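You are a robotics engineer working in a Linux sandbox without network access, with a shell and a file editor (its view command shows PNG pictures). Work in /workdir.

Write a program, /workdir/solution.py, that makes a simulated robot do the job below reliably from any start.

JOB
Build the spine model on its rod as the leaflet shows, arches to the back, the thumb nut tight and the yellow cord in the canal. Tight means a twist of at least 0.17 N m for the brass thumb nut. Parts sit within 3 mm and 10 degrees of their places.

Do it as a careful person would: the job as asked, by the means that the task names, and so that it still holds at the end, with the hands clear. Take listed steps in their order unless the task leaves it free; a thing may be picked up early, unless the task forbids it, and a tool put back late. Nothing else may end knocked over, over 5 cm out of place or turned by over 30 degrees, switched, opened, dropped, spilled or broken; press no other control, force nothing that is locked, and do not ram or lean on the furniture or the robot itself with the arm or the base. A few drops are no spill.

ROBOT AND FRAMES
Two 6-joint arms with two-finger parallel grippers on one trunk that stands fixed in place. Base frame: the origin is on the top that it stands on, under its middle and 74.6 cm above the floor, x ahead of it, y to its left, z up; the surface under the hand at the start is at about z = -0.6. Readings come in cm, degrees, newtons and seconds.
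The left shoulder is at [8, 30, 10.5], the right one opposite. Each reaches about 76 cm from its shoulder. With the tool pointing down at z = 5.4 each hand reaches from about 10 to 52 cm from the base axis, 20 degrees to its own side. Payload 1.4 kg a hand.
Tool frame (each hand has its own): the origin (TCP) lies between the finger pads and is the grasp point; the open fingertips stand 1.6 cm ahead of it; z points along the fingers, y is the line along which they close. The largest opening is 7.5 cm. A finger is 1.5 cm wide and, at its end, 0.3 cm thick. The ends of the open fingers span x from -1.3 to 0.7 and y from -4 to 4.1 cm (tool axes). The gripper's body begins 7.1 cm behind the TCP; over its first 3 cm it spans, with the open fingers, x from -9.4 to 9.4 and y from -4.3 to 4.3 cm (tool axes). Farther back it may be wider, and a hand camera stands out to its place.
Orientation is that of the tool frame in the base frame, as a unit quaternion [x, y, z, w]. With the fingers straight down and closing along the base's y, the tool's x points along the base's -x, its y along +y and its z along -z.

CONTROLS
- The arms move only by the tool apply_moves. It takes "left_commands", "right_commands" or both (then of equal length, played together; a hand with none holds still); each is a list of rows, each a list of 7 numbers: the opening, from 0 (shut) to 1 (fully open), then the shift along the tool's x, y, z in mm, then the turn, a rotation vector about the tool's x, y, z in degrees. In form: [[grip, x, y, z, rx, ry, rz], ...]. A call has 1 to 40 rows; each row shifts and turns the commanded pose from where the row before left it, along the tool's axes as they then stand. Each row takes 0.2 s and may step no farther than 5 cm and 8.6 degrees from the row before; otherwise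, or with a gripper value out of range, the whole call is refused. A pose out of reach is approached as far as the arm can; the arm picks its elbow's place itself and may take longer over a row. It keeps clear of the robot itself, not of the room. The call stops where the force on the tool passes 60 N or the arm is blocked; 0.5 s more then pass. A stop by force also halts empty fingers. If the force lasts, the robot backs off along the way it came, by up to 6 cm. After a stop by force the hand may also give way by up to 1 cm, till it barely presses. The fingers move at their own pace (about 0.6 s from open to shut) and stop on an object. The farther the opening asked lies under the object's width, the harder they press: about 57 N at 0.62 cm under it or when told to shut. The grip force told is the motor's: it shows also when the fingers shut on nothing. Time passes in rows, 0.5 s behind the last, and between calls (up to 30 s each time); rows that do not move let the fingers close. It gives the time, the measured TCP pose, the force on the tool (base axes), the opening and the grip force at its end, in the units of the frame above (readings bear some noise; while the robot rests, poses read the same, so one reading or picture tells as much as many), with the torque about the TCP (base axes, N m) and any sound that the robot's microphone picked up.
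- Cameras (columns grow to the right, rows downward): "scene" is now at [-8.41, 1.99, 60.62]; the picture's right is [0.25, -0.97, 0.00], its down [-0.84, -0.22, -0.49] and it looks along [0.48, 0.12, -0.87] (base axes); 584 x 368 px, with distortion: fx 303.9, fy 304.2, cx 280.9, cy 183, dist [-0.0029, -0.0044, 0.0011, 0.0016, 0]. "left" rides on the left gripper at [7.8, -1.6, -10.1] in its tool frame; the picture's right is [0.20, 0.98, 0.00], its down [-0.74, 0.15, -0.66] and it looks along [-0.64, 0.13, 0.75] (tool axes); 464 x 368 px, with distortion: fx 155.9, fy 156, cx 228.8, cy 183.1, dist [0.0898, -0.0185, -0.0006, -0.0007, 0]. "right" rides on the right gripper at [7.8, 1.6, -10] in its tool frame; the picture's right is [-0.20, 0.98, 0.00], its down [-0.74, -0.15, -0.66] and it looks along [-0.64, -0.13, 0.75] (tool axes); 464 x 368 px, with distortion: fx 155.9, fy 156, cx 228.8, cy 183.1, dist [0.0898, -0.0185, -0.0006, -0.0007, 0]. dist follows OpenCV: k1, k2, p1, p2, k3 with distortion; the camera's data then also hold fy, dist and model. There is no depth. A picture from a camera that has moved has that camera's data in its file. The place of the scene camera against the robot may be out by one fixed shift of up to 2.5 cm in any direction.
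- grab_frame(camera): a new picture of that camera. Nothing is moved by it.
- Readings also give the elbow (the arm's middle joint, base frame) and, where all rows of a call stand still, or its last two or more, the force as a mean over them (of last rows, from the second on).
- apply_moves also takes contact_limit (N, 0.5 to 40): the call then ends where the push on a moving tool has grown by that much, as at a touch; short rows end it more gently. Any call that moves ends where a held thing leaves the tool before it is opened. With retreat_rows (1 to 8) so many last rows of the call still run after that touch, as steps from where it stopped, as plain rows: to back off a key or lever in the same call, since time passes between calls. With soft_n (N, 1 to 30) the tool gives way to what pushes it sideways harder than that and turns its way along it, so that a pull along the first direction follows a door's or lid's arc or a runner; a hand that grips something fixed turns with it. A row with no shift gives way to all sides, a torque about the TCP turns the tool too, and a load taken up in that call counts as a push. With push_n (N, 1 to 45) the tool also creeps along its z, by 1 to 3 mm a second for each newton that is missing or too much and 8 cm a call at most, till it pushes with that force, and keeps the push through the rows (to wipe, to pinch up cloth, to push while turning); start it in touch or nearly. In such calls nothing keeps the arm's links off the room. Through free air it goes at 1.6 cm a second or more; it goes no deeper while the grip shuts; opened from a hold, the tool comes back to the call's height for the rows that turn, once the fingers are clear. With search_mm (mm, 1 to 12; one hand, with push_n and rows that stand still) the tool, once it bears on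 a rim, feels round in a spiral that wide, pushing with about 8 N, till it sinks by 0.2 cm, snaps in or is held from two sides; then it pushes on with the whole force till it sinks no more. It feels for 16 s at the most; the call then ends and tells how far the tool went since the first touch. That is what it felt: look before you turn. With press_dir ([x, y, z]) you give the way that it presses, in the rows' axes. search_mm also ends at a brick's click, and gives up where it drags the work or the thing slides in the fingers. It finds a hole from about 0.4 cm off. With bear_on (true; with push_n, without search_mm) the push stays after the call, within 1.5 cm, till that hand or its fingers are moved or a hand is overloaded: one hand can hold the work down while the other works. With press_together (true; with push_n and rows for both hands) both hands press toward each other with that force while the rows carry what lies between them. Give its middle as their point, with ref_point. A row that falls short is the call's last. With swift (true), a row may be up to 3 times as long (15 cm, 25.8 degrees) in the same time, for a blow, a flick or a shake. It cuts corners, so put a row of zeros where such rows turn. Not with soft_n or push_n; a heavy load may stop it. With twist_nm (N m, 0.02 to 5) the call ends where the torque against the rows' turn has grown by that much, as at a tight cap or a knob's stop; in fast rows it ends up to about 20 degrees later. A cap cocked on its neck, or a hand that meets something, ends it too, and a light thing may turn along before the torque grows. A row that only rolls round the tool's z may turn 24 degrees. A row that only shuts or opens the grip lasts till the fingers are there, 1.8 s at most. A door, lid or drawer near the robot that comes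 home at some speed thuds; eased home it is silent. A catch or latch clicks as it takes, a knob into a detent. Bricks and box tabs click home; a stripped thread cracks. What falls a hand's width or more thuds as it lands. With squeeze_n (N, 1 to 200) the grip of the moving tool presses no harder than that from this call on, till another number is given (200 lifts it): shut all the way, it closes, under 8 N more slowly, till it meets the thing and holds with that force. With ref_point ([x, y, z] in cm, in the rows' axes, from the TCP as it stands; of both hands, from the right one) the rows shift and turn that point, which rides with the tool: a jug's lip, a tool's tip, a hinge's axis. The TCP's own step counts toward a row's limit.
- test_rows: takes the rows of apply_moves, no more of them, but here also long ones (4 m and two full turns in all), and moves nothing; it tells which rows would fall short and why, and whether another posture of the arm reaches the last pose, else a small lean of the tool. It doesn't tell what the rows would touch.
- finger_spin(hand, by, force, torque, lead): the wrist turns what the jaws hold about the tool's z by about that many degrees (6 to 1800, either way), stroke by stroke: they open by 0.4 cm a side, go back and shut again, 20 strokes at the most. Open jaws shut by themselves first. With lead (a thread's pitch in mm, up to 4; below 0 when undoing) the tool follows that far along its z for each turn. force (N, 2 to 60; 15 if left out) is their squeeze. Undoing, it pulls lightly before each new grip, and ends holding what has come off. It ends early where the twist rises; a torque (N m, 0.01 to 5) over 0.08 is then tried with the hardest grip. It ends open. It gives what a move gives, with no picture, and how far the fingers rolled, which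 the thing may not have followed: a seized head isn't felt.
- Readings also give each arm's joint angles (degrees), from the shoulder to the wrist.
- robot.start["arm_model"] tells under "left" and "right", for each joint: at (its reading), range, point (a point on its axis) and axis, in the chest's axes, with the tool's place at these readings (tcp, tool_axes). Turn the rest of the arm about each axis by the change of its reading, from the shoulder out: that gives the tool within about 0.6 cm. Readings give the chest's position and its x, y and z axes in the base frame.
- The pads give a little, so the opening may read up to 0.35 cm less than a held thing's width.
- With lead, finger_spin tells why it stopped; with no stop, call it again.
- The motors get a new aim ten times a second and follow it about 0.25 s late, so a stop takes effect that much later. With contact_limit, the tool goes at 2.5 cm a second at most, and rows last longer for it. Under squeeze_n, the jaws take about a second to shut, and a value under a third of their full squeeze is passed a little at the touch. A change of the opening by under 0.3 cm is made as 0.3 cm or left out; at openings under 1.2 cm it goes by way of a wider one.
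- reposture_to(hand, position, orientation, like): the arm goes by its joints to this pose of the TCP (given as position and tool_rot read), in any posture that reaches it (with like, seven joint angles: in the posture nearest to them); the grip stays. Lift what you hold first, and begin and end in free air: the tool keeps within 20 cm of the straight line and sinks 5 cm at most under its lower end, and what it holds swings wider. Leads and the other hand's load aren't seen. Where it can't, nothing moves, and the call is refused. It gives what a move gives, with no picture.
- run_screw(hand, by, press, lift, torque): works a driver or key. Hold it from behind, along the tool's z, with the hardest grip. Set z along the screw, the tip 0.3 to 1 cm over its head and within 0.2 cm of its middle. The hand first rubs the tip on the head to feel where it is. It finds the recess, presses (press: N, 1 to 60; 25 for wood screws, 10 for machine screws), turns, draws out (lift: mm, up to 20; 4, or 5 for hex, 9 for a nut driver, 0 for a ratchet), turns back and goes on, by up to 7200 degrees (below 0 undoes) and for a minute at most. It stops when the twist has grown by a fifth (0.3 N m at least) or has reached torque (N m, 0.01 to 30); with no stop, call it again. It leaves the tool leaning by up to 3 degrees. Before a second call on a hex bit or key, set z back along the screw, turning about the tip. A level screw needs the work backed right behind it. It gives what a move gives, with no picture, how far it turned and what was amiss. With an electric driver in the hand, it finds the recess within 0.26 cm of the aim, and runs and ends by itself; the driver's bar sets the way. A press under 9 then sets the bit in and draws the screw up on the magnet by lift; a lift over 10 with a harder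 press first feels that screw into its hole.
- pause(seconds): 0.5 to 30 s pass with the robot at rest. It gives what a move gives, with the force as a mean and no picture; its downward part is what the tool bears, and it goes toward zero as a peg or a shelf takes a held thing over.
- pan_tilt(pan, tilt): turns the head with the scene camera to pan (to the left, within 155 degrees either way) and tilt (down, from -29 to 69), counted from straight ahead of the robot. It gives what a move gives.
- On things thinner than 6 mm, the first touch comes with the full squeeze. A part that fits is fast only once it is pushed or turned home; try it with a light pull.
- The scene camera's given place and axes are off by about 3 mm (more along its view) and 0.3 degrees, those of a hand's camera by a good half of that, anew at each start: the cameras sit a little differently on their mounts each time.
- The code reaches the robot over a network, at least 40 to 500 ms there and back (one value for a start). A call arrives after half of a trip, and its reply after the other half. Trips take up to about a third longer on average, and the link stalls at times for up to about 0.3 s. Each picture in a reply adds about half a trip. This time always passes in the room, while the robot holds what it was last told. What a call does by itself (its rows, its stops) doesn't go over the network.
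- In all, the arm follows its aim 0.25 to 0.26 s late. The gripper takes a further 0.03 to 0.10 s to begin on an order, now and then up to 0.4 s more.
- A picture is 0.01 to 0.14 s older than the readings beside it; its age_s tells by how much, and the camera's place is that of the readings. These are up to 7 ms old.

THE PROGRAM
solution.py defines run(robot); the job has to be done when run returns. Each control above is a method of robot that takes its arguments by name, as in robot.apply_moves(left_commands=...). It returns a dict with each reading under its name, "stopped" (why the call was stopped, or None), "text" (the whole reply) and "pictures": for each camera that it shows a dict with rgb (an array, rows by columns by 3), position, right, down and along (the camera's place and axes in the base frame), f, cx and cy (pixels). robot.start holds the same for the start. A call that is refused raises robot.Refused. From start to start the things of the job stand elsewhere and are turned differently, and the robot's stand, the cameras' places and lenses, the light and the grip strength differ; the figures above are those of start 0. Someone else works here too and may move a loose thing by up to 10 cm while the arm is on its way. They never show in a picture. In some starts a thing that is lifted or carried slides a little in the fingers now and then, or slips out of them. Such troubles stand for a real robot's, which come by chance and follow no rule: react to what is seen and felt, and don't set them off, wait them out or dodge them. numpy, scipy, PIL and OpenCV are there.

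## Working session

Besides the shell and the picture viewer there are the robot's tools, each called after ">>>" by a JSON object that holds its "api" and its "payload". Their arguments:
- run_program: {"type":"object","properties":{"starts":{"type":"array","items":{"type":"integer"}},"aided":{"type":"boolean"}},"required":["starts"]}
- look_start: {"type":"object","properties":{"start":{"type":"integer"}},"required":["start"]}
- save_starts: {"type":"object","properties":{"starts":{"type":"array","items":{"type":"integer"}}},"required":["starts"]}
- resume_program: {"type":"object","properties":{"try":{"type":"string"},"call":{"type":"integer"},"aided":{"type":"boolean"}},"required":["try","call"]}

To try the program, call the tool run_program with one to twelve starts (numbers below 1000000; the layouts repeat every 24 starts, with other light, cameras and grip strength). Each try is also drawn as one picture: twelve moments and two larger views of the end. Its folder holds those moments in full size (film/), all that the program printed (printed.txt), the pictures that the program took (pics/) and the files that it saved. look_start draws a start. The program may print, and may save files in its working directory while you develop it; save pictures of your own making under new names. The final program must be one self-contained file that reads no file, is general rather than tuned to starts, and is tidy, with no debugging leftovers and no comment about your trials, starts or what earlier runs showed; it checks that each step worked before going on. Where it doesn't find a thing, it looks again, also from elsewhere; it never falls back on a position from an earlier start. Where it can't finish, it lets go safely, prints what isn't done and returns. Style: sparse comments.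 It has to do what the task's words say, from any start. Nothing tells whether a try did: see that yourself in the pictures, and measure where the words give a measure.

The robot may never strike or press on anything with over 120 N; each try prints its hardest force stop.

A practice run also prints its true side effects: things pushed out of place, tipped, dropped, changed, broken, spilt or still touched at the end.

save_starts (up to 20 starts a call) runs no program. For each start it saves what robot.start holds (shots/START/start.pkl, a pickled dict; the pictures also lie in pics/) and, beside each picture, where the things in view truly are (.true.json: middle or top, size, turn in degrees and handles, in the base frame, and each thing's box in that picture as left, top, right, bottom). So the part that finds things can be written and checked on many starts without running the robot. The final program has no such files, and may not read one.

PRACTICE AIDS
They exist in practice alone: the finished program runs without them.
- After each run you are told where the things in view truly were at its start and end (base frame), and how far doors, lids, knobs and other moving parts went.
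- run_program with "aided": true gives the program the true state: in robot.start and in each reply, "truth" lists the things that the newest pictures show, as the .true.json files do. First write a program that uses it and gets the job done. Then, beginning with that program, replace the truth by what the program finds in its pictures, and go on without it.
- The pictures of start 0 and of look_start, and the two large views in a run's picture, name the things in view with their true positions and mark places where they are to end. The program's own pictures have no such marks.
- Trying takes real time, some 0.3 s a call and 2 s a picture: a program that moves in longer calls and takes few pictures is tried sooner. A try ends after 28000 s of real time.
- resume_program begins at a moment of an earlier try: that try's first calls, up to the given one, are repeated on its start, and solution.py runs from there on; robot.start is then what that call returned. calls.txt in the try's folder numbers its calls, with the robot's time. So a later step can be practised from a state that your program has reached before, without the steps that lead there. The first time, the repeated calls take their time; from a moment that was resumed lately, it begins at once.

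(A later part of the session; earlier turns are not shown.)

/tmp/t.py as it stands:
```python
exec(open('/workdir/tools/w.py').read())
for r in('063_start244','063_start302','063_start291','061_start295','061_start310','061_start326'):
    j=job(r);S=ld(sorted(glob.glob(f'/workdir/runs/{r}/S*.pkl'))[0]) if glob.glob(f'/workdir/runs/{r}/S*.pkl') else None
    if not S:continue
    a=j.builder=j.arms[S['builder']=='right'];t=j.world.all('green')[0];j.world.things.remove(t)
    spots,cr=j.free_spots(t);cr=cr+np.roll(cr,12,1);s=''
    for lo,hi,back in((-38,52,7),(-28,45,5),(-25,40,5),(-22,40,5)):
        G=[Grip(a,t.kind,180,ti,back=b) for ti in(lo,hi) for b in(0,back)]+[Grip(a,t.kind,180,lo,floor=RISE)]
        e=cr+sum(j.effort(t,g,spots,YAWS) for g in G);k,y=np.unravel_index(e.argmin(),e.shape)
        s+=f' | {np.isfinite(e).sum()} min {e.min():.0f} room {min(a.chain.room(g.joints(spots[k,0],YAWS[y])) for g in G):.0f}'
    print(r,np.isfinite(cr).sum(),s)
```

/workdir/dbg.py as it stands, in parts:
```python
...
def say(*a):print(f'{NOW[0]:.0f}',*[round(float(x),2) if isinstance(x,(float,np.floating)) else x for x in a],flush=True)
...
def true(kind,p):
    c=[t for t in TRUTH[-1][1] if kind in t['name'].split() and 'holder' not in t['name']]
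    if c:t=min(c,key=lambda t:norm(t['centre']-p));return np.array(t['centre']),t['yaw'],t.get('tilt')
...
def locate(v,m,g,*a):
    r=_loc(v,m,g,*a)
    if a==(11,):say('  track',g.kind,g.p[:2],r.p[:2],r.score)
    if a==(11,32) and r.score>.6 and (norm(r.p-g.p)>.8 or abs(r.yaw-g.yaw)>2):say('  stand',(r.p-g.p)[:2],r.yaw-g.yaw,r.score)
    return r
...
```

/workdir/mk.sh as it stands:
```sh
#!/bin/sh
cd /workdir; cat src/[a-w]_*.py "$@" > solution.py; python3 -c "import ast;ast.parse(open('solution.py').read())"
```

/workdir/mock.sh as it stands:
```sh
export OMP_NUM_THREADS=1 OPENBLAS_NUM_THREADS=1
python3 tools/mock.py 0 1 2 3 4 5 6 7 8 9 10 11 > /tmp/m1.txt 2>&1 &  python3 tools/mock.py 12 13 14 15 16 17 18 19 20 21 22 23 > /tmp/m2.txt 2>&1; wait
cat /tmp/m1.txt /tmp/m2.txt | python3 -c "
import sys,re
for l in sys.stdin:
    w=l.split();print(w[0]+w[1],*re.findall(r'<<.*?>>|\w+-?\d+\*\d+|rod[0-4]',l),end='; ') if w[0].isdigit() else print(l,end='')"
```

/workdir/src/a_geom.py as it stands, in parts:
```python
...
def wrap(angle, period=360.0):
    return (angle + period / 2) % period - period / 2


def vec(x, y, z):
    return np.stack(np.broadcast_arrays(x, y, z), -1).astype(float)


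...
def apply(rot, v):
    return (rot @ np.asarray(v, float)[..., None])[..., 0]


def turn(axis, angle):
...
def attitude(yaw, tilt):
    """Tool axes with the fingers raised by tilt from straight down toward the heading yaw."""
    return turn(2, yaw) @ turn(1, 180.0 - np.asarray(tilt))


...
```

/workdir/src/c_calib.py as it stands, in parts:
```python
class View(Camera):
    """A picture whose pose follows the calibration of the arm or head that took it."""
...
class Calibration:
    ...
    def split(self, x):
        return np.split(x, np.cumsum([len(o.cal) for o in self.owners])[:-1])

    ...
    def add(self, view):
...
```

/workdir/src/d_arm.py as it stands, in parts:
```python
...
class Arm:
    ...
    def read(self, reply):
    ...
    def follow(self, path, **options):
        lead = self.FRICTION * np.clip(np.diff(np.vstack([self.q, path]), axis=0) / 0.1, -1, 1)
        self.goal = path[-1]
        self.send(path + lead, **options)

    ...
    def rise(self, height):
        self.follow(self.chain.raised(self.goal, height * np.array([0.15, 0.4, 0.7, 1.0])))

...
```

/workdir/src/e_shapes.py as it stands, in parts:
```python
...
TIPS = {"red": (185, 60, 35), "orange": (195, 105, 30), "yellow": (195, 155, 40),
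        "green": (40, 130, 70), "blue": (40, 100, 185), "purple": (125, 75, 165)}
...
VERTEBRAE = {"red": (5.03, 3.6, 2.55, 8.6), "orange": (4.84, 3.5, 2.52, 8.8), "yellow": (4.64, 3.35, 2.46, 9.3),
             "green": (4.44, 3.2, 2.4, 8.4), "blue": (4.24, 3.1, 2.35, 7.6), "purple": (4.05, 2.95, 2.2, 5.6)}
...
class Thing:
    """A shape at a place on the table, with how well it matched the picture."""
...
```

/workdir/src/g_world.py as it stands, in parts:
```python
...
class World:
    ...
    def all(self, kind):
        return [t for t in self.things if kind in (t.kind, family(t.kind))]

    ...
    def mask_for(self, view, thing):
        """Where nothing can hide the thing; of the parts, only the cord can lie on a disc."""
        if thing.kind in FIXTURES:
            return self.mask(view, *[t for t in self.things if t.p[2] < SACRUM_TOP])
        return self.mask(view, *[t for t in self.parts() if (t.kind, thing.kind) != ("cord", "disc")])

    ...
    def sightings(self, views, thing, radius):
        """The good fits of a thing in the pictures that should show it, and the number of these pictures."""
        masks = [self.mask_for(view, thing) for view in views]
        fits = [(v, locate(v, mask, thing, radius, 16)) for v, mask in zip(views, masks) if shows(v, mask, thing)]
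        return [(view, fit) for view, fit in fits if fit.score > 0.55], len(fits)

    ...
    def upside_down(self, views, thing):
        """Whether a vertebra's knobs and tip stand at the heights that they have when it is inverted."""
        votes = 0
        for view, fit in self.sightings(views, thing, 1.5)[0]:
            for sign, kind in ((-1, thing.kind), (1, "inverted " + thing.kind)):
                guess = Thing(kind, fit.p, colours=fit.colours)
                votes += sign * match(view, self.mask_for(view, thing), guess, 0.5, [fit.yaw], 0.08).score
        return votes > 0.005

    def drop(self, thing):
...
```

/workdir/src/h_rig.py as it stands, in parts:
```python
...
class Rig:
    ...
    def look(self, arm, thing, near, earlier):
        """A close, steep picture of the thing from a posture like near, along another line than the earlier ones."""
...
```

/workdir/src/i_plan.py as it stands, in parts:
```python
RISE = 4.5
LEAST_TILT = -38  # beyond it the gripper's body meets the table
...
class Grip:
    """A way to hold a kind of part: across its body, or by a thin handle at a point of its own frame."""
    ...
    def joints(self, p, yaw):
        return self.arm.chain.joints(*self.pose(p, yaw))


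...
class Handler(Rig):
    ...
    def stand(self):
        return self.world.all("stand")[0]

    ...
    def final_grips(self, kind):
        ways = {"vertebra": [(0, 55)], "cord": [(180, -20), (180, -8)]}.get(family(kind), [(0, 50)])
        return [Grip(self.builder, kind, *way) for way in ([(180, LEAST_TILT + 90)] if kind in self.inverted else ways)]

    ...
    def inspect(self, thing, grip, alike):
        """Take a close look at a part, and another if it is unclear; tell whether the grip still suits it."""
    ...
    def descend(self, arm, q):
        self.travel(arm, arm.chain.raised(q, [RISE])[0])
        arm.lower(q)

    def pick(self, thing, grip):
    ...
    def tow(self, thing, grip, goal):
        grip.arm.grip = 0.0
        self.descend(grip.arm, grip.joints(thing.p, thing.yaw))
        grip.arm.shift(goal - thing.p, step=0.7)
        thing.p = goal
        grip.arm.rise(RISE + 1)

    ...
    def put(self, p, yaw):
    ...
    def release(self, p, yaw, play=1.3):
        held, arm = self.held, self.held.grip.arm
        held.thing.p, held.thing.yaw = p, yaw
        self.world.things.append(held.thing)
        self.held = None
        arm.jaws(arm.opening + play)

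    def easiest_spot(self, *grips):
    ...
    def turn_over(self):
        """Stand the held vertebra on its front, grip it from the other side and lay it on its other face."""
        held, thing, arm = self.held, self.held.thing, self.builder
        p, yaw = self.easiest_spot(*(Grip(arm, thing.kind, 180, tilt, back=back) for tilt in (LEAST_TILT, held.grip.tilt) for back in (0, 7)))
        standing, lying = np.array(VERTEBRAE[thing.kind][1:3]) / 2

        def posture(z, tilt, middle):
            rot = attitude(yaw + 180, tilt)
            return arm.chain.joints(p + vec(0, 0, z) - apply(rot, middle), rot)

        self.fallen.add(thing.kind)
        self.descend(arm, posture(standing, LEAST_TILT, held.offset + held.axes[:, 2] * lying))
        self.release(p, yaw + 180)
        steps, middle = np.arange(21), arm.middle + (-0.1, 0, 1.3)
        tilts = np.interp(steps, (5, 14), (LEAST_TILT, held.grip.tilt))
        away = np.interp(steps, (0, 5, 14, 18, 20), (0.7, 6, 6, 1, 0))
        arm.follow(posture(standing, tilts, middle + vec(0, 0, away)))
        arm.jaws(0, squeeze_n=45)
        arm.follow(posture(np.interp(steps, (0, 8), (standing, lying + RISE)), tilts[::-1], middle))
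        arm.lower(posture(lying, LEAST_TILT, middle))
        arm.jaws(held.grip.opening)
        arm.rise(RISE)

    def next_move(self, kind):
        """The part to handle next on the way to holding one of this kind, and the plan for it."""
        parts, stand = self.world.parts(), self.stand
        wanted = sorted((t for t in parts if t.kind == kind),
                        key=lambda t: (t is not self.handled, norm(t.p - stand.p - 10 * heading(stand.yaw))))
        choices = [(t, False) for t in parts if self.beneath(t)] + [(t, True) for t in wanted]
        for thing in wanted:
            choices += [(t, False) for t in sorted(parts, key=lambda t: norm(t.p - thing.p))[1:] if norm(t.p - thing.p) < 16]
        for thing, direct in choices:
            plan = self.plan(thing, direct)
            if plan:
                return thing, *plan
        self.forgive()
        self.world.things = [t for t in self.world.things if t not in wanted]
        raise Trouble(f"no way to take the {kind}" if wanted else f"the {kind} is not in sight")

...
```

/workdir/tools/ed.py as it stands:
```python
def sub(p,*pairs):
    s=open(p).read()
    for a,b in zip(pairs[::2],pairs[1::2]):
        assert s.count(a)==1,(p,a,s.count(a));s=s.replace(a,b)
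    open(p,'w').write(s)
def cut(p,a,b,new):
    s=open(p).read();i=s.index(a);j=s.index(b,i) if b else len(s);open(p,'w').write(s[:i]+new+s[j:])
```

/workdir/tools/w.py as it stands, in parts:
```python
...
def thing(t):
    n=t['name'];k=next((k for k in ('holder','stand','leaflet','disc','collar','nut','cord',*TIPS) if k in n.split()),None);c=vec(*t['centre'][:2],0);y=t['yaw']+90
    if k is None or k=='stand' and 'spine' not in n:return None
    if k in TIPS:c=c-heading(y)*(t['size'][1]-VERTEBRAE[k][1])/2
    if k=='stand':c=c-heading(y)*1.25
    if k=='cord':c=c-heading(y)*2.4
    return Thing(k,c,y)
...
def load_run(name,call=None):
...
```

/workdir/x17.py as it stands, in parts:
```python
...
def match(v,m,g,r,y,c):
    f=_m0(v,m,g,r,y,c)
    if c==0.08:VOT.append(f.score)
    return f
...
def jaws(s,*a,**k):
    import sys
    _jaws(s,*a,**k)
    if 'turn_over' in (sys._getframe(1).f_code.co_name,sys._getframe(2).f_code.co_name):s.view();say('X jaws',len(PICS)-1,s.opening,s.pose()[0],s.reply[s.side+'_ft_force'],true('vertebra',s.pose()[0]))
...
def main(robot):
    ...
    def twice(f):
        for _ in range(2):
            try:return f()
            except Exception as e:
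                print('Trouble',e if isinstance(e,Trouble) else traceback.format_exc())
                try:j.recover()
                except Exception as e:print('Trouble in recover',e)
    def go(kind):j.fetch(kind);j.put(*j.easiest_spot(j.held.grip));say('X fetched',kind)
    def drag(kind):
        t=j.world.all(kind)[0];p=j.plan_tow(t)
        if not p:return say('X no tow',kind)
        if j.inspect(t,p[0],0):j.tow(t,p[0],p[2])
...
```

```bash
cd /workdir && sed -i 's/((-38,52,7),(-28,45,5),(-25,40,5),(-22,40,5))/((-25,50,5),(-25,52,6),(-23,52,5))/; s/+\[Grip(a,t.kind,180,lo,floor=RISE)\]//' /tmp/t.py && python3 /tmp/t.py; cat > /tmp/e.py <<'E'
import sys;sys.path.insert(0,'/workdir/tools')
from ed import *
cut('/workdir/src/i_plan.py','        p, yaw = self.easiest_spot(*(Grip(arm','    def next_move','''        p, yaw = self.easiest_spot(*(Grip(arm, thing.kind, 180, tilt, back=back) for tilt in (-25, 52) for back in (0, 6)))
        depth, height = VERTEBRAE[thing.kind][1:3]

        def posture(tilt, middle, lift):
            rot = attitude(yaw + 180, tilt)
            return arm.chain.joints(p + vec(0, 0, depth / 2 + lift) - apply(rot, middle), rot)

        self.fallen.add(thing.kind)
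        self.descend(arm, posture(-25, held.offset + held.axes[:, 2] * height / 2, 0.2))
        self.release(p, yaw + 180)
        steps, middle = np.arange(21), arm.middle + (-0.1, 0, 1.3)
        tilts = np.interp(steps, (5, 14), (-25, 52))
        away = np.interp(steps, (0, 5, 14, 18, 20), (0.7, 5, 5, 1, 0))
        arm.follow(posture(tilts, middle + vec(0, 0, away), 0))
        arm.jaws(0, squeeze_n=45)
        arm.follow(posture(tilts[::-1], middle, np.interp(steps, (0, 5, 15, 20), (0, 1.5, 1.5, 0.1))))
        arm.jaws(held.grip.opening)
        arm.rise(RISE)

''')
sub('/workdir/src/i_plan.py','[(180, LEAST_TILT + 90)]','[(180, 55)]')
sub('/workdir/src/g_world.py','''        votes = 0
        for view, fit in self.sightings(views, thing, 1.5)[0]:
            for sign, kind in ((-1, thing.kind), (1, "inverted " + thing.kind)):
                guess = Thing(kind, fit.p, colours=fit.colours)
                votes += sign * match(view, self.mask_for(view, thing), guess, 0.5, [fit.yaw], 0.08).score
        return votes > 0.005
''','''        scores = [[match(view, self.mask_for(view, thing), Thing(kind, fit.p, colours=fit.colours), 0.5, [fit.yaw], 0.08).score
                   for kind in (thing.kind, "inverted " + thing.kind)] for view, fit in self.sightings(views, thing, 1.5)[0]]
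        return sum(inverted + 0.008 - upright for upright, inverted in scores) > 0
''')
E
python3 /tmp/e.py
python3 - <<'E'
s=open('/workdir/x17.py').read()
s=s[:s.index('    def drag')]+'''    k=int(j.stand.p[0]*1000);N=list(TIPS)
    def looks(kind):
        t=j.world.all(kind)[0];V=[]
        for _ in range(5):V.append(j.look(j.builder,t,j.builder.q,V))
        say('X looks',kind,[v.index for v in V],t.p[:2],t.yaw,true(kind,t.p))
    def flip(kind):
        j.inverted.add(kind);j.fallen.clear()
        for _ in range(5):
            t,g,al,spot=j.next_move(kind)
            if not j.inspect(t,g,al):continue
            if g.tows:j.tow(t,g,spot);continue
            t.yaw+=al;j.pick(t,g)
            if spot:j.put(*spot)
            else:j.turn_over();return looks(kind)
    for kind in(N[k%6],N[k%6],N[(k+3)%6],N[(k+3)%6]):twice(lambda:flip(kind))
'''
open('/workdir/x18.py','w').write(s)
E
./mk.sh dbg.py x18.py
```

```text
061_start295 1300  | 92 min 6 room 9 | 64 min 7 room 7 | 93 min 6 room 10
061_start310 1626  | 53 min 5 room 6 | 37 min 7 room 9 | 54 min 6 room 8
061_start326 1102  | 44 min 7 room 3 | 31 min 9 room 4 | 50 min 7 room 8
```

>>> {"api": "run_program", "payload": {"starts": [289,290,297,299,303,309], "aided": true}}

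```text
start 289: the program ran to its end; ended at 406 s after 192 calls; force stops 0; side effects: none; picture: runs/064_start289/film.png
truly, at the start (base frame, cm): spinal disc middle [52.7, -10.1, -0.5], turned 99.0 degrees; red tipped vertebra middle [39.9, 24.0, 0.3], turned -81.0 degrees; spinal disc middle [25.5, -21.4, -0.5], turned -128.0 degrees; orange tipped vertebra middle [17.3, -1.0, 0.3], turned -101.0 degrees; spinal disc middle [46.0, -27.2, -0.5], turned -111.0 degrees; yellow tipped vertebra middle [29.5, 42.5, 0.3], turned 102.0 degrees; spinal disc middle [51.6, -19.6, -0.5], turned 35.0 degrees; green tipped vertebra middle [41.4, 11.8, 0.3], turned 47.0 degrees; spinal disc middle [13.4, -20.1, -0.5], turned 13.0 degrees; blue tipped vertebra middle [12.7, 16.9, 0.3], turned -145.0 degrees; spinal disc middle [55.2, -26.0, -0.5], turned 176.0 degrees; purple tipped vertebra middle [25.3, 14.5, 0.2], turned -57.0 degrees; black collar middle [31.3, -39.3, -0.5], turned 46.0 degrees; spinal cord model middle [46.3, -36.1, -0.1], turned 113.0 degrees; brass thumb nut middle [37.1, -34.7, -0.2], turned 160.0 degrees; leaflet middle [59.2, 24.3, 12.3], turned -77.0 degrees
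truly, at the end (base frame, cm): spinal disc middle [52.7, -10.1, -0.5], turned 99.0 degrees; red tipped vertebra middle [39.9, 24.0, 0.3], turned -81.0 degrees; spinal disc middle [25.5, -21.4, -0.5], turned -128.0 degrees; orange tipped vertebra middle [17.3, -1.0, 0.3], turned -101.0 degrees; spinal disc middle [46.0, -27.2, -0.5], turned -111.0 degrees; yellow tipped vertebra middle [19.6, -47.8, 0.3], turned -180.0 degrees; spinal disc middle [51.6, -19.6, -0.5], turned 35.0 degrees; green tipped vertebra middle [41.4, 11.8, 0.3], turned 47.0 degrees; spinal disc middle [13.4, -20.1, -0.5], turned 13.0 degrees; blue tipped vertebra middle [12.7, 16.9, 0.3], turned -145.0 degrees; spinal disc middle [55.2, -26.0, -0.5], turned 176.0 degrees; purple tipped vertebra middle [26.7, -31.4, 3.4], turned 137.0 degrees; black collar middle [31.3, -39.3, -0.5], turned 46.0 degrees; spinal cord model middle [46.3, -36.1, -0.1], turned 113.0 degrees; brass thumb nut middle [37.1, -34.7, -0.2], turned 160.0 degrees

start 290: the program ran to its end; ended at 484 s after 252 calls; force stops 0; side effects: none; picture: runs/064_start290/film.png
truly, at the start (base frame, cm): spinal disc middle [44.4, -10.3, -0.4], turned 6.0 degrees; red tipped vertebra middle [35.8, 12.0, 0.4], turned -106.0 degrees; spinal disc middle [54.2, -19.7, -0.4], turned -131.0 degrees; orange tipped vertebra middle [11.2, -10.1, 0.4], turned 12.0 degrees; spinal disc middle [8.7, -49.5, -0.4], turned -73.0 degrees; yellow tipped vertebra middle [20.5, 34.0, 0.4], turned -102.0 degrees; spinal disc middle [20.4, -2.9, -0.4], turned -98.0 degrees; green tipped vertebra middle [20.5, 6.9, 0.4], turned -8.0 degrees; spinal disc middle [58.7, -48.3, -0.4], turned -45.0 degrees; blue tipped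 vertebra middle [33.5, 27.8, 0.4], turned -26.0 degrees; spinal disc middle [30.0, -53.1, -0.4], turned 143.0 degrees; purple tipped vertebra middle [17.7, 19.3, 0.3], turned 46.0 degrees; black collar middle [35.8, -27.5, -0.4], turned -124.0 degrees; spinal cord model middle [23.4, -42.0, 0.0], turned -105.0 degrees; brass thumb nut middle [49.0, -30.0, -0.1], turned -79.0 degrees; leaflet middle [54.7, 16.8, 12.4], turned -86.0 degrees
truly, at the end (base frame, cm): spinal disc middle [44.4, -10.3, -0.4], turned 6.0 degrees; red tipped vertebra middle [35.8, 12.0, 0.4], turned -106.0 degrees; spinal disc middle [54.2, -19.7, -0.4], turned -131.0 degrees; orange tipped vertebra middle [11.2, -10.1, 0.4], turned 12.0 degrees; spinal disc middle [8.7, -49.5, -0.4], turned -73.0 degrees; yellow tipped vertebra middle [29.1, -35.5, 0.4], turned -154.0 degrees; spinal disc middle [20.4, -2.9, -0.4], turned -98.0 degrees; green tipped vertebra middle [20.5, 6.9, 0.4], turned -8.0 degrees; blue tipped vertebra middle [33.5, 27.8, 0.4], turned -26.0 degrees; spinal disc middle [30.0, -53.1, -0.4], turned 143.0 degrees; purple tipped vertebra middle [19.9, -13.6, 0.3], turned -1.0 degrees; black collar middle [35.8, -27.5, -0.4], turned -124.0 degrees; spinal cord model middle [23.4, -42.0, 0.0], turned -105.0 degrees; brass thumb nut middle [49.0, -30.0, -0.1], turned -79.0 degrees; spine stand middle [32.2, -9.8, 12.8], turned -87.0 degrees; cord holder middle [42.6, -48.3, 3.1], turned -87.0 degrees

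start 297: the program ran to its end; ended at 485 s after 233 calls; force stops 0; side effects: none; picture: runs/064_start297/film.png
truly, at the start (base frame, cm): spinal disc middle [16.4, 3.7, -0.5], turned 99.0 degrees; red tipped vertebra middle [39.9, 31.4, 0.4], turned 15.0 degrees; spinal disc middle [45.0, -17.9, -0.5], turned -59.0 degrees; orange tipped vertebra middle [22.7, 35.3, 0.4], turned 99.0 degrees; spinal disc middle [16.2, -15.4, -0.5], turned -91.0 degrees; yellow tipped vertebra middle [31.1, 55.7, 0.3], turned 48.0 degrees; spinal disc middle [41.8, -7.6, -0.5], turned 101.0 degrees; green tipped vertebra middle [49.0, 0.5, 0.3], turned 165.0 degrees; spinal disc middle [25.4, -1.4, -0.5], turned -161.0 degrees; blue tipped vertebra middle [45.2, 46.0, 0.3], turned -27.0 degrees; spinal disc middle [34.4, -3.3, -0.5], turned 2.0 degrees; purple tipped vertebra middle [20.3, 17.0, 0.2], turned -146.0 degrees; black collar middle [18.1, -3.9, -0.5], turned -132.0 degrees; spinal cord model middle [38.3, -29.0, -0.1], turned 174.0 degrees; brass thumb nut middle [28.8, -10.1, -0.2], turned -81.0 degrees; cord holder middle [43.8, -30.9, 3.0], turned -85.0 degrees
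truly, at the end (base frame, cm): spinal disc middle [16.4, 3.7, -0.5], turned 99.0 degrees; red tipped vertebra middle [39.1, 29.4, 0.4], turned -150.0 degrees; spinal disc middle [45.0, -17.9, -0.5], turned -59.0 degrees; orange tipped vertebra middle [22.7, 35.3, 0.4], turned 99.0 degrees; spinal disc middle [16.2, -15.4, -0.5], turned -91.0 degrees; yellow tipped vertebra middle [31.1, 55.7, 0.3], turned 48.0 degrees; spinal disc middle [41.8, -7.6, -0.5], turned 101.0 degrees; green tipped vertebra middle [24.2, 48.7, 0.3], turned -95.0 degrees; spinal disc middle [25.4, -1.4, -0.5], turned -161.0 degrees; blue tipped vertebra middle [45.2, 46.0, 0.3], turned -27.0 degrees; spinal disc middle [34.4, -3.3, -0.5], turned 2.0 degrees; purple tipped vertebra middle [20.3, 17.0, 0.2], turned -146.0 degrees; black collar middle [18.1, -3.9, -0.5], turned -132.0 degrees; spinal cord model middle [38.3, -29.0, -0.1], turned 174.0 degrees; brass thumb nut middle [28.8, -10.1, -0.2], turned -81.0 degrees; spine stand middle [36.7, 10.1, 12.7], turned -102.0 degrees

start 299: the program ran to its end; ended at 301 s after 128 calls; force stops 0; side effects: none; picture: runs/064_start299/film.png
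truly, at the start (base frame, cm): spinal disc middle [21.2, -10.0, -0.1], turned -29.0 degrees; red tipped vertebra middle [41.5, 21.5, 0.8], turned -84.0 degrees; spinal disc middle [45.1, -21.2, -0.1], turned 75.0 degrees; orange tipped vertebra middle [11.4, 13.5, 0.8], turned 126.0 degrees; yellow tipped vertebra middle [26.0, 25.5, 0.8], turned -125.0 degrees; spinal disc middle [37.2, -29.9, -0.1], turned -5.0 degrees; green tipped vertebra middle [41.0, 9.7, 0.7], turned -63.0 degrees; spinal disc middle [21.0, -23.5, -0.1], turned -42.0 degrees; blue tipped vertebra middle [40.0, 35.5, 0.7], turned -109.0 degrees; spinal disc middle [49.3, -12.6, -0.1], turned 71.0 degrees; purple tipped vertebra middle [18.0, 1.3, 0.6], turned -98.0 degrees; black collar middle [35.0, -39.7, 0.0], turned -14.0 degrees; spinal cord model middle [50.5, -32.2, 0.3], turned 148.0 degrees; brass thumb nut middle [28.6, -23.8, 0.2], turned -179.0 degrees; cord holder middle [45.9, -47.4, 3.4], turned -88.0 degrees; leaflet middle [58.7, 17.6, 12.8], turned -91.0 degrees
truly, at the end (base frame, cm): spinal disc middle [21.2, -10.0, -0.1], turned -29.0 degrees; red tipped vertebra middle [41.5, 21.5, 0.8], turned -84.0 degrees; spinal disc middle [45.1, -21.2, -0.1], turned 75.0 degrees; orange tipped vertebra middle [11.4, 13.5, 0.8], turned 126.0 degrees; spinal disc middle [15.8, -36.0, -0.1], turned 131.0 degrees; yellow tipped vertebra middle [23.1, -43.4, 4.0], turned 33.0 degrees; spinal disc middle [37.2, -29.9, -0.1], turned -5.0 degrees; green tipped vertebra middle [41.0, 9.7, 0.7], turned -63.0 degrees; spinal disc middle [21.0, -23.5, -0.1], turned -42.0 degrees; blue tipped vertebra middle [40.0, 35.5, 0.7], turned -109.0 degrees; spinal disc middle [49.3, -12.6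, -0.1], turned 71.0 degrees; purple tipped vertebra middle [18.0, -0.2, 0.6], turned 163.0 degrees; black collar middle [35.0, -39.7, 0.0], turned -14.0 degrees; spinal cord model middle [50.5, -32.2, 0.3], turned 148.0 degrees; brass thumb nut middle [28.6, -23.8, 0.2], turned -179.0 degrees

start 303: the program ran to its end; ended at 387 s after 199 calls; force stops 0; side effects: none; picture: runs/064_start303/film.png
truly, at the start (base frame, cm): spinal disc middle [53.7, -31.6, -0.4], turned 20.0 degrees; red tipped vertebra middle [39.8, 16.0, 0.4], turned -76.0 degrees; spinal disc middle [36.8, -55.5, -0.4], turned 14.0 degrees; orange tipped vertebra middle [20.0, -3.8, 0.4], turned -41.0 degrees; spinal disc middle [25.7, -30.1, -0.4], turned -159.0 degrees; yellow tipped vertebra middle [19.7, 33.7, 0.4], turned 55.0 degrees; spinal disc middle [55.1, -14.3, -0.4], turned -39.0 degrees; green tipped vertebra middle [41.4, 4.1, 0.4], turned 86.0 degrees; spinal disc middle [24.1, -58.0, -0.4], turned 2.0 degrees; blue tipped vertebra middle [36.7, 31.0, 0.4], turned -69.0 degrees; spinal disc middle [49.0, -23.8, -0.4], turned 29.0 degrees; purple tipped vertebra middle [25.6, 14.2, 0.3], turned 160.0 degrees; black collar middle [38.9, -32.0, -0.4], turned 72.0 degrees; spinal cord model middle [59.7, -50.4, 0.0], turned -169.0 degrees; brass thumb nut middle [28.7, -47.4, -0.1], turned 85.0 degrees; leaflet middle [59.7, 15.7, 12.4], turned -81.0 degrees
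truly, at the end (base frame, cm): spinal disc middle [53.7, -31.6, -0.4], turned 20.0 degrees; red tipped vertebra middle [29.8, -37.3, 0.4], turned 88.0 degrees; spinal disc middle [36.8, -55.5, -0.4], turned 14.0 degrees; orange tipped vertebra middle [20.0, -3.8, 0.4], turned -41.0 degrees; spinal disc middle [25.7, -30.1, -0.4], turned -159.0 degrees; yellow tipped vertebra middle [19.7, 33.7, 0.4], turned 55.0 degrees; spinal disc middle [55.1, -14.3, -0.4], turned -39.0 degrees; green tipped vertebra middle [17.7, -52.7, 0.4], turned -179.0 degrees; spinal disc middle [24.1, -58.0, -0.4], turned 2.0 degrees; blue tipped vertebra middle [36.7, 31.0, 0.4], turned -69.0 degrees; spinal disc middle [49.0, -23.8, -0.4], turned 29.0 degrees; purple tipped vertebra middle [25.6, 14.2, 0.3], turned 160.0 degrees; black collar middle [38.9, -32.0, -0.4], turned 72.0 degrees; spinal cord model middle [59.7, -50.4, 0.0], turned -169.0 degrees; brass thumb nut middle [36.5, -42.9, -0.1], turned 81.0 degrees

start 309: the program ran to its end; ended at 567 s after 258 calls; force stops 0; side effects: none; picture: runs/064_start309/film.png
truly, at the start (base frame, cm): spinal disc middle [36.8, -6.6, 0.0], turned -92.0 degrees; red tipped vertebra middle [42.1, 54.2, 0.8], turned -47.0 degrees; spinal disc middle [14.6, -8.4, 0.0], turned 141.0 degrees; orange tipped vertebra middle [28.6, 36.1, 0.8], turned 0.0 degrees; spinal disc middle [30.5, -20.2, 0.0], turned 0.0 degrees; yellow tipped vertebra middle [24.6, 64.0, 0.8], turned -27.0 degrees; spinal disc middle [26.1, 6.2, 0.0], turned 134.0 degrees; green tipped vertebra middle [41.7, 37.9, 0.8], turned -48.0 degrees; spinal disc middle [9.0, 5.5, 0.0], turned -123.0 degrees; blue tipped vertebra middle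 [37.6, 71.3, 0.8], turned -5.0 degrees; spinal disc middle [21.1, -24.8, 0.0], turned -178.0 degrees; purple tipped vertebra middle [21.6, 50.4, 0.7], turned 82.0 degrees; black collar middle [23.3, 19.0, 0.0], turned 93.0 degrees; spinal cord model middle [52.5, -3.4, 0.4], turned -121.0 degrees; brass thumb nut middle [44.9, 5.7, 0.3], turned 122.0 degrees; spine stand middle [35.4, 20.1, 13.2], turned -90.0 degrees
truly, at the end (base frame, cm): spinal disc middle [36.8, -6.6, 0.0], turned -92.0 degrees; red tipped vertebra middle [42.1, 54.2, 0.8], turned -47.0 degrees; spinal disc middle [14.6, -8.4, 0.0], turned 141.0 degrees; orange tipped vertebra middle [29.1, 41.0, 0.8], turned -31.0 degrees; spinal disc middle [30.5, -20.2, 0.0], turned 0.0 degrees; yellow tipped vertebra middle [24.6, 64.0, 0.8], turned -27.0 degrees; spinal disc middle [26.1, 6.2, 0.0], turned 134.0 degrees; green tipped vertebra middle [41.7, 37.9, 0.8], turned -48.0 degrees; spinal disc middle [9.0, 5.5, 0.0], turned -123.0 degrees; blue tipped vertebra middle [15.9, 7.3, 0.8], turned 164.0 degrees; spinal disc middle [21.1, -24.8, 0.0], turned -178.0 degrees; purple tipped vertebra middle [21.6, 50.4, 0.7], turned 82.0 degrees; black collar middle [23.3, 19.0, 0.0], turned 93.0 degrees; spinal cord model middle [52.5, -3.4, 0.4], turned -121.0 degrees; brass thumb nut middle [44.9, 5.7, 0.3], turned 122.0 degrees; spine stand middle [35.4, 20.1, 13.2], turned -90.0 degrees
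```

```bash
cd /workdir; for s in 289 290 297 299 303 309; do echo == $s; grep -E ' X (looks|jaws)|Trouble|leant|out of reach' runs/064_start$s/printed.txt | python3 -c "
import sys,re
for l in sys.stdin:
    w=l.split()
    if ' jaws ' in l:print('j%s/%s'%(w[4],w[-1]),end=' ')
    elif ' looks ' in l:print(w[0],'LOOKS',w[3],w[-1])
    else:print(l.strip()[:150])
"; done
```

```text
== 289
j5.93/90) j4.64/90) j5.93/179) 229 LOOKS yellow 179)
j5.93/90) j4.62/90) j5.93/0) 312 LOOKS yellow 0)
j5.34/90) 378   !! 178 None ["right hand out of reach, approached as far as the arm can: row 23 (row 23: the arm would meet the robot's body; short by 0.6 cm an
Trouble the right arm stopped: fell short
Trouble the purple is not in sight
Trouble the purple is not in sight
Trouble the purple is not in sight
== 290
j5.93/87) j4.62/90) j5.93/179) 233 LOOKS yellow 179)
j5.93/90) j4.62/90) j5.93/0) 305 LOOKS yellow 0)
j5.36/90) j1.72/89) j5.37/179) 397 LOOKS purple 179)
j5.34/90) j4.05/90) j5.34/0) 484 LOOKS purple 0)
== 297
j5.73/90) j4.45/90) j5.73/179) 250 LOOKS green 179)
j5.73/90) j4.45/90) j5.73/0) 334 LOOKS green 0)
j6.34/90) j5.06/90) j6.34/179) 398 LOOKS red 179)
j6.34/90) j5.06/90) j6.34/0) 484 LOOKS red 0)
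== 299
Trouble the left arm stopped: stopped in row 3 (left hand): the held thing left the tool; the commanded pose is now the measured one
Trouble the purple is not in sight
Trouble the purple is not in sight
Trouble the purple is not in sight
j5.91/0) j4.59/0) j5.97/90) 275 LOOKS yellow 90)
Trouble the yellow is not in sight
Trouble the yellow is not in sight
== 303
j5.75/90) j4.45/90) j5.75/179) 200 LOOKS green 179)
j5.75/90) j4.42/90) j5.72/0) 279 LOOKS green 0)
j6.34/90) j5.02/90) j6.32/179) 368 LOOKS red 179)
Trouble the right arm stopped: stopped in row 4 (right hand): the held thing left the tool; the commanded pose is now the measured one
Trouble the red is not in sight
== 309
j6.12/90) j4.83/91) j6.12/179) 245 LOOKS orange 179)
j6.12/90) j4.83/88) j6.12/0) 338 LOOKS orange 0)
j5.55/90) j4.26/90) j5.55/179) 463 LOOKS blue 179)
j5.55/90) j4.26/84) j5.55/0) 566 LOOKS blue 0)
```

```bash
cd /workdir; cat > tools/face.py <<'E'
exec(open('/workdir/tools/w.py').read())
import re
def data():
    out=[]
    for d in sorted(glob.glob('/workdir/runs/064_*')):
        D,V,W,ch=load_run(os.path.basename(d))
        for l in open(d+'/printed.txt'):
            m=re.match(r'\d+ X looks (\w+) (\[.*?\]) \[(.*?)\] (\S+) \(array\((\[.*?\])\), (\S+), (\d+)\)',l)
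            if not m or m[7]=='90':continue
            k=m[1];c=eval(m[5]);inv=m[7]!='0';yaw=float(m[4]);ty=float(m[6])+(-90 if inv else 90);yaw+=wrap(ty-yaw,360)
            t=Thing(k,[*map(float,m[3].split()),0],yaw);vs=[]
            for i in eval(m[2]):
                p=D['pics'][i];ch[p['side']].cal=p['cal'];v=View(dict(p['pic'],rgb=cv2.imdecode(p['pic']['rgb'],1)),ch[p['side']],p['q'],p['play'],p['opening']);v.robot=V[i].robot
                W.middle,W.yaw,W.things=t.p,0,[t];mk=W.mask_for(v,t);f=locate(v,mk,t,1.5,10);vs.append((v,mk,f))
            out.append((d[-3:],k,inv,vs))
    return out
if __name__=='__main__':
  for r,k,inv,vs in sorted(data(),key=lambda x:x[2]):
    s=''
    for v,m,f in vs:
        a=[match(v,m,Thing(n,f.p,colours=f.colours),.5,[f.yaw],.08).score for n in(k,'inverted '+k)];e=(v.p-f.p)@turn(2,f.yaw)
        s+=f' | {e[0]:3.0f},{e[1]:3.0f} {a[0]:.2f} {1000*(a[1]-a[0]):4.0f}'
    print(r,k[:3],int(inv),s)
E
grep -A8 'def mask_for' src/g_world.py | head -12; python3 tools/face.py
```

```text
    def mask_for(self, view, thing):
        """Where nothing can hide the thing; of the parts, only the cord can lie on a disc."""
        if thing.kind in FIXTURES:
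            return self.mask(view, *[t for t in self.things if t.p[2] < SACRUM_TOP])
        return self.mask(view, *[t for t in self.parts() if (t.kind, thing.kind) != ("cord", "disc")])

    def seeds(self, view, mask, kind):
        """The places on the table that stand out most in the thing's own colour."""
        shape, cell = SHAPES[kind], 0.5
289 yel 0  |   0,  0 0.93   -2 |  -6, -4 0.90  -45 |   1, -9 0.84  -39 |   8, -3 0.83  -33 |   8,  5 0.79  -18
290 yel 0  |  -1, -0 0.88   -3 |  -8, -5 0.76  -18 |   0, -9 0.79  -36 |   7, -3 0.75  -25 |   5,  5 0.72  -11
290 pur 0  |  -1, -0 0.89   -5 |  -9, -2 0.80  -40 |   4, -7 0.85  -36 |  -3,  9 0.85  -28 |   6,  4 0.83  -28
297 gre 0  |  -1,  0 0.87   -5 |  -7, -5 0.78  -26 |  -9,  4 0.89  -27 |   2, -7 0.87  -38 |   7,  4 0.88  -33
297 red 0  |   1, -0 0.90   -2 |  -8, -0 0.89  -20 |   1,  8 0.92  -59 |  -7,  8 0.86  -44 |  -2, -8 0.92  -46
303 gre 0  |  -1,  0 0.88   -3 |  -8, -4 0.87  -31 |  -0, -9 0.74  -27 |   7, -4 0.75  -17 |   6,  5 0.72  -13
309 ora 0  |   0, -0 0.94   -5 |  -7,  4 0.90  -36 |   3,  8 0.87  -37 |   8,  2 0.92  -32 |   6, -8 0.85  -19
309 blu 0  |  -0,  0 0.93    1 |  -7, -4 0.85  -11 |  -8,  5 0.92  -55 |  -0,  9 0.89  -51 |   2, -8 0.88  -28
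289 yel 1  |   1,  0 0.92   16 |  -7, -4 0.84   34 |   1, -9 0.80   19 |   8, -3 0.82   -5 |   8,  5 0.78  -12
290 yel 1  |  -1, -0 0.87   15 |  -8, -5 0.73   20 |   1, -9 0.78   -1 |   7, -3 0.74   -2 |   5,  5 0.71   -6
290 pur 1  |  -1,  1 0.48   16 | -10,  2 0.47    2 |  -0, -7 0.63  -30 |  -1, 11 0.52  -28 |  10,  7 0.46   10
297 gre 1  |  -0, -0 0.85   14 |  -8,  2 0.82  -10 |  -2,  8 0.85    4 |  -4, -7 0.81   28 |   6, -8 0.86    6
297 red 1  |   0, -0 0.87   17 |  -8, -2 0.86   13 |  -2,  8 0.84   42 |   7,  5 0.84   15 | -10,  5 0.73   33
303 gre 1  |   0,  0 0.87    9 |  -7, -4 0.82   15 |   1, -9 0.76    2 |   8, -3 0.75  -14 |   7,  5 0.70  -11
303 red 1  |   1, -0 0.82   13 |  -8, -2 0.75   12 |   3, -8 0.78   12 |   8, -2 0.87   -3 |  -6,-10 0.74   32
309 ora 1  |   0, -0 0.92   16 |  -7,  4 0.85   27 |   3,  8 0.85   15 |   8,  1 0.91   -4 |   6, -8 0.85  -10
309 blu 1  |   0,  0 0.91   18 |  -7, -4 0.83    7 |  -7,  5 0.84   42 |   0,  9 0.83   22 |   2, -8 0.85    2
```

```bash
cd /workdir && ./mk.sh && python3 -m pyflakes solution.py; ./mock.sh | sed "s/<<the cord's yellow knob does not show above the canal>>//g"; cp solution.py sol_v4.py; wc -l solution.py
```

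```text
0l ; 1r ; 2r coR-20*2 ; 3l diR51*2 ; 4l <<tow blue 300.0 48 [57. 69.] [46. 66.]>> ; 5l puL0*2 ; 6l diL36*1 ; 7r diR48*2 coR36*2 ; 8l diR0*1 blL12*2 ; 9l ; 10l diL-38*3 ; 11r ; 12l rod4 diL-30*3 rod4 coR44*4 ; 13l diR44*2 ; 14r diR-20*1 nuR48*2 ; 15r ; 16l diL25*2 ; 17l ; 18r ; 19l diR0*2 ; 20r puL0*2 ; 21l ; 22l grL-20*2 diL51*2 ; 23l diR44*2 ; 1978 solution.py
python3.13: No module named pyflakes
```

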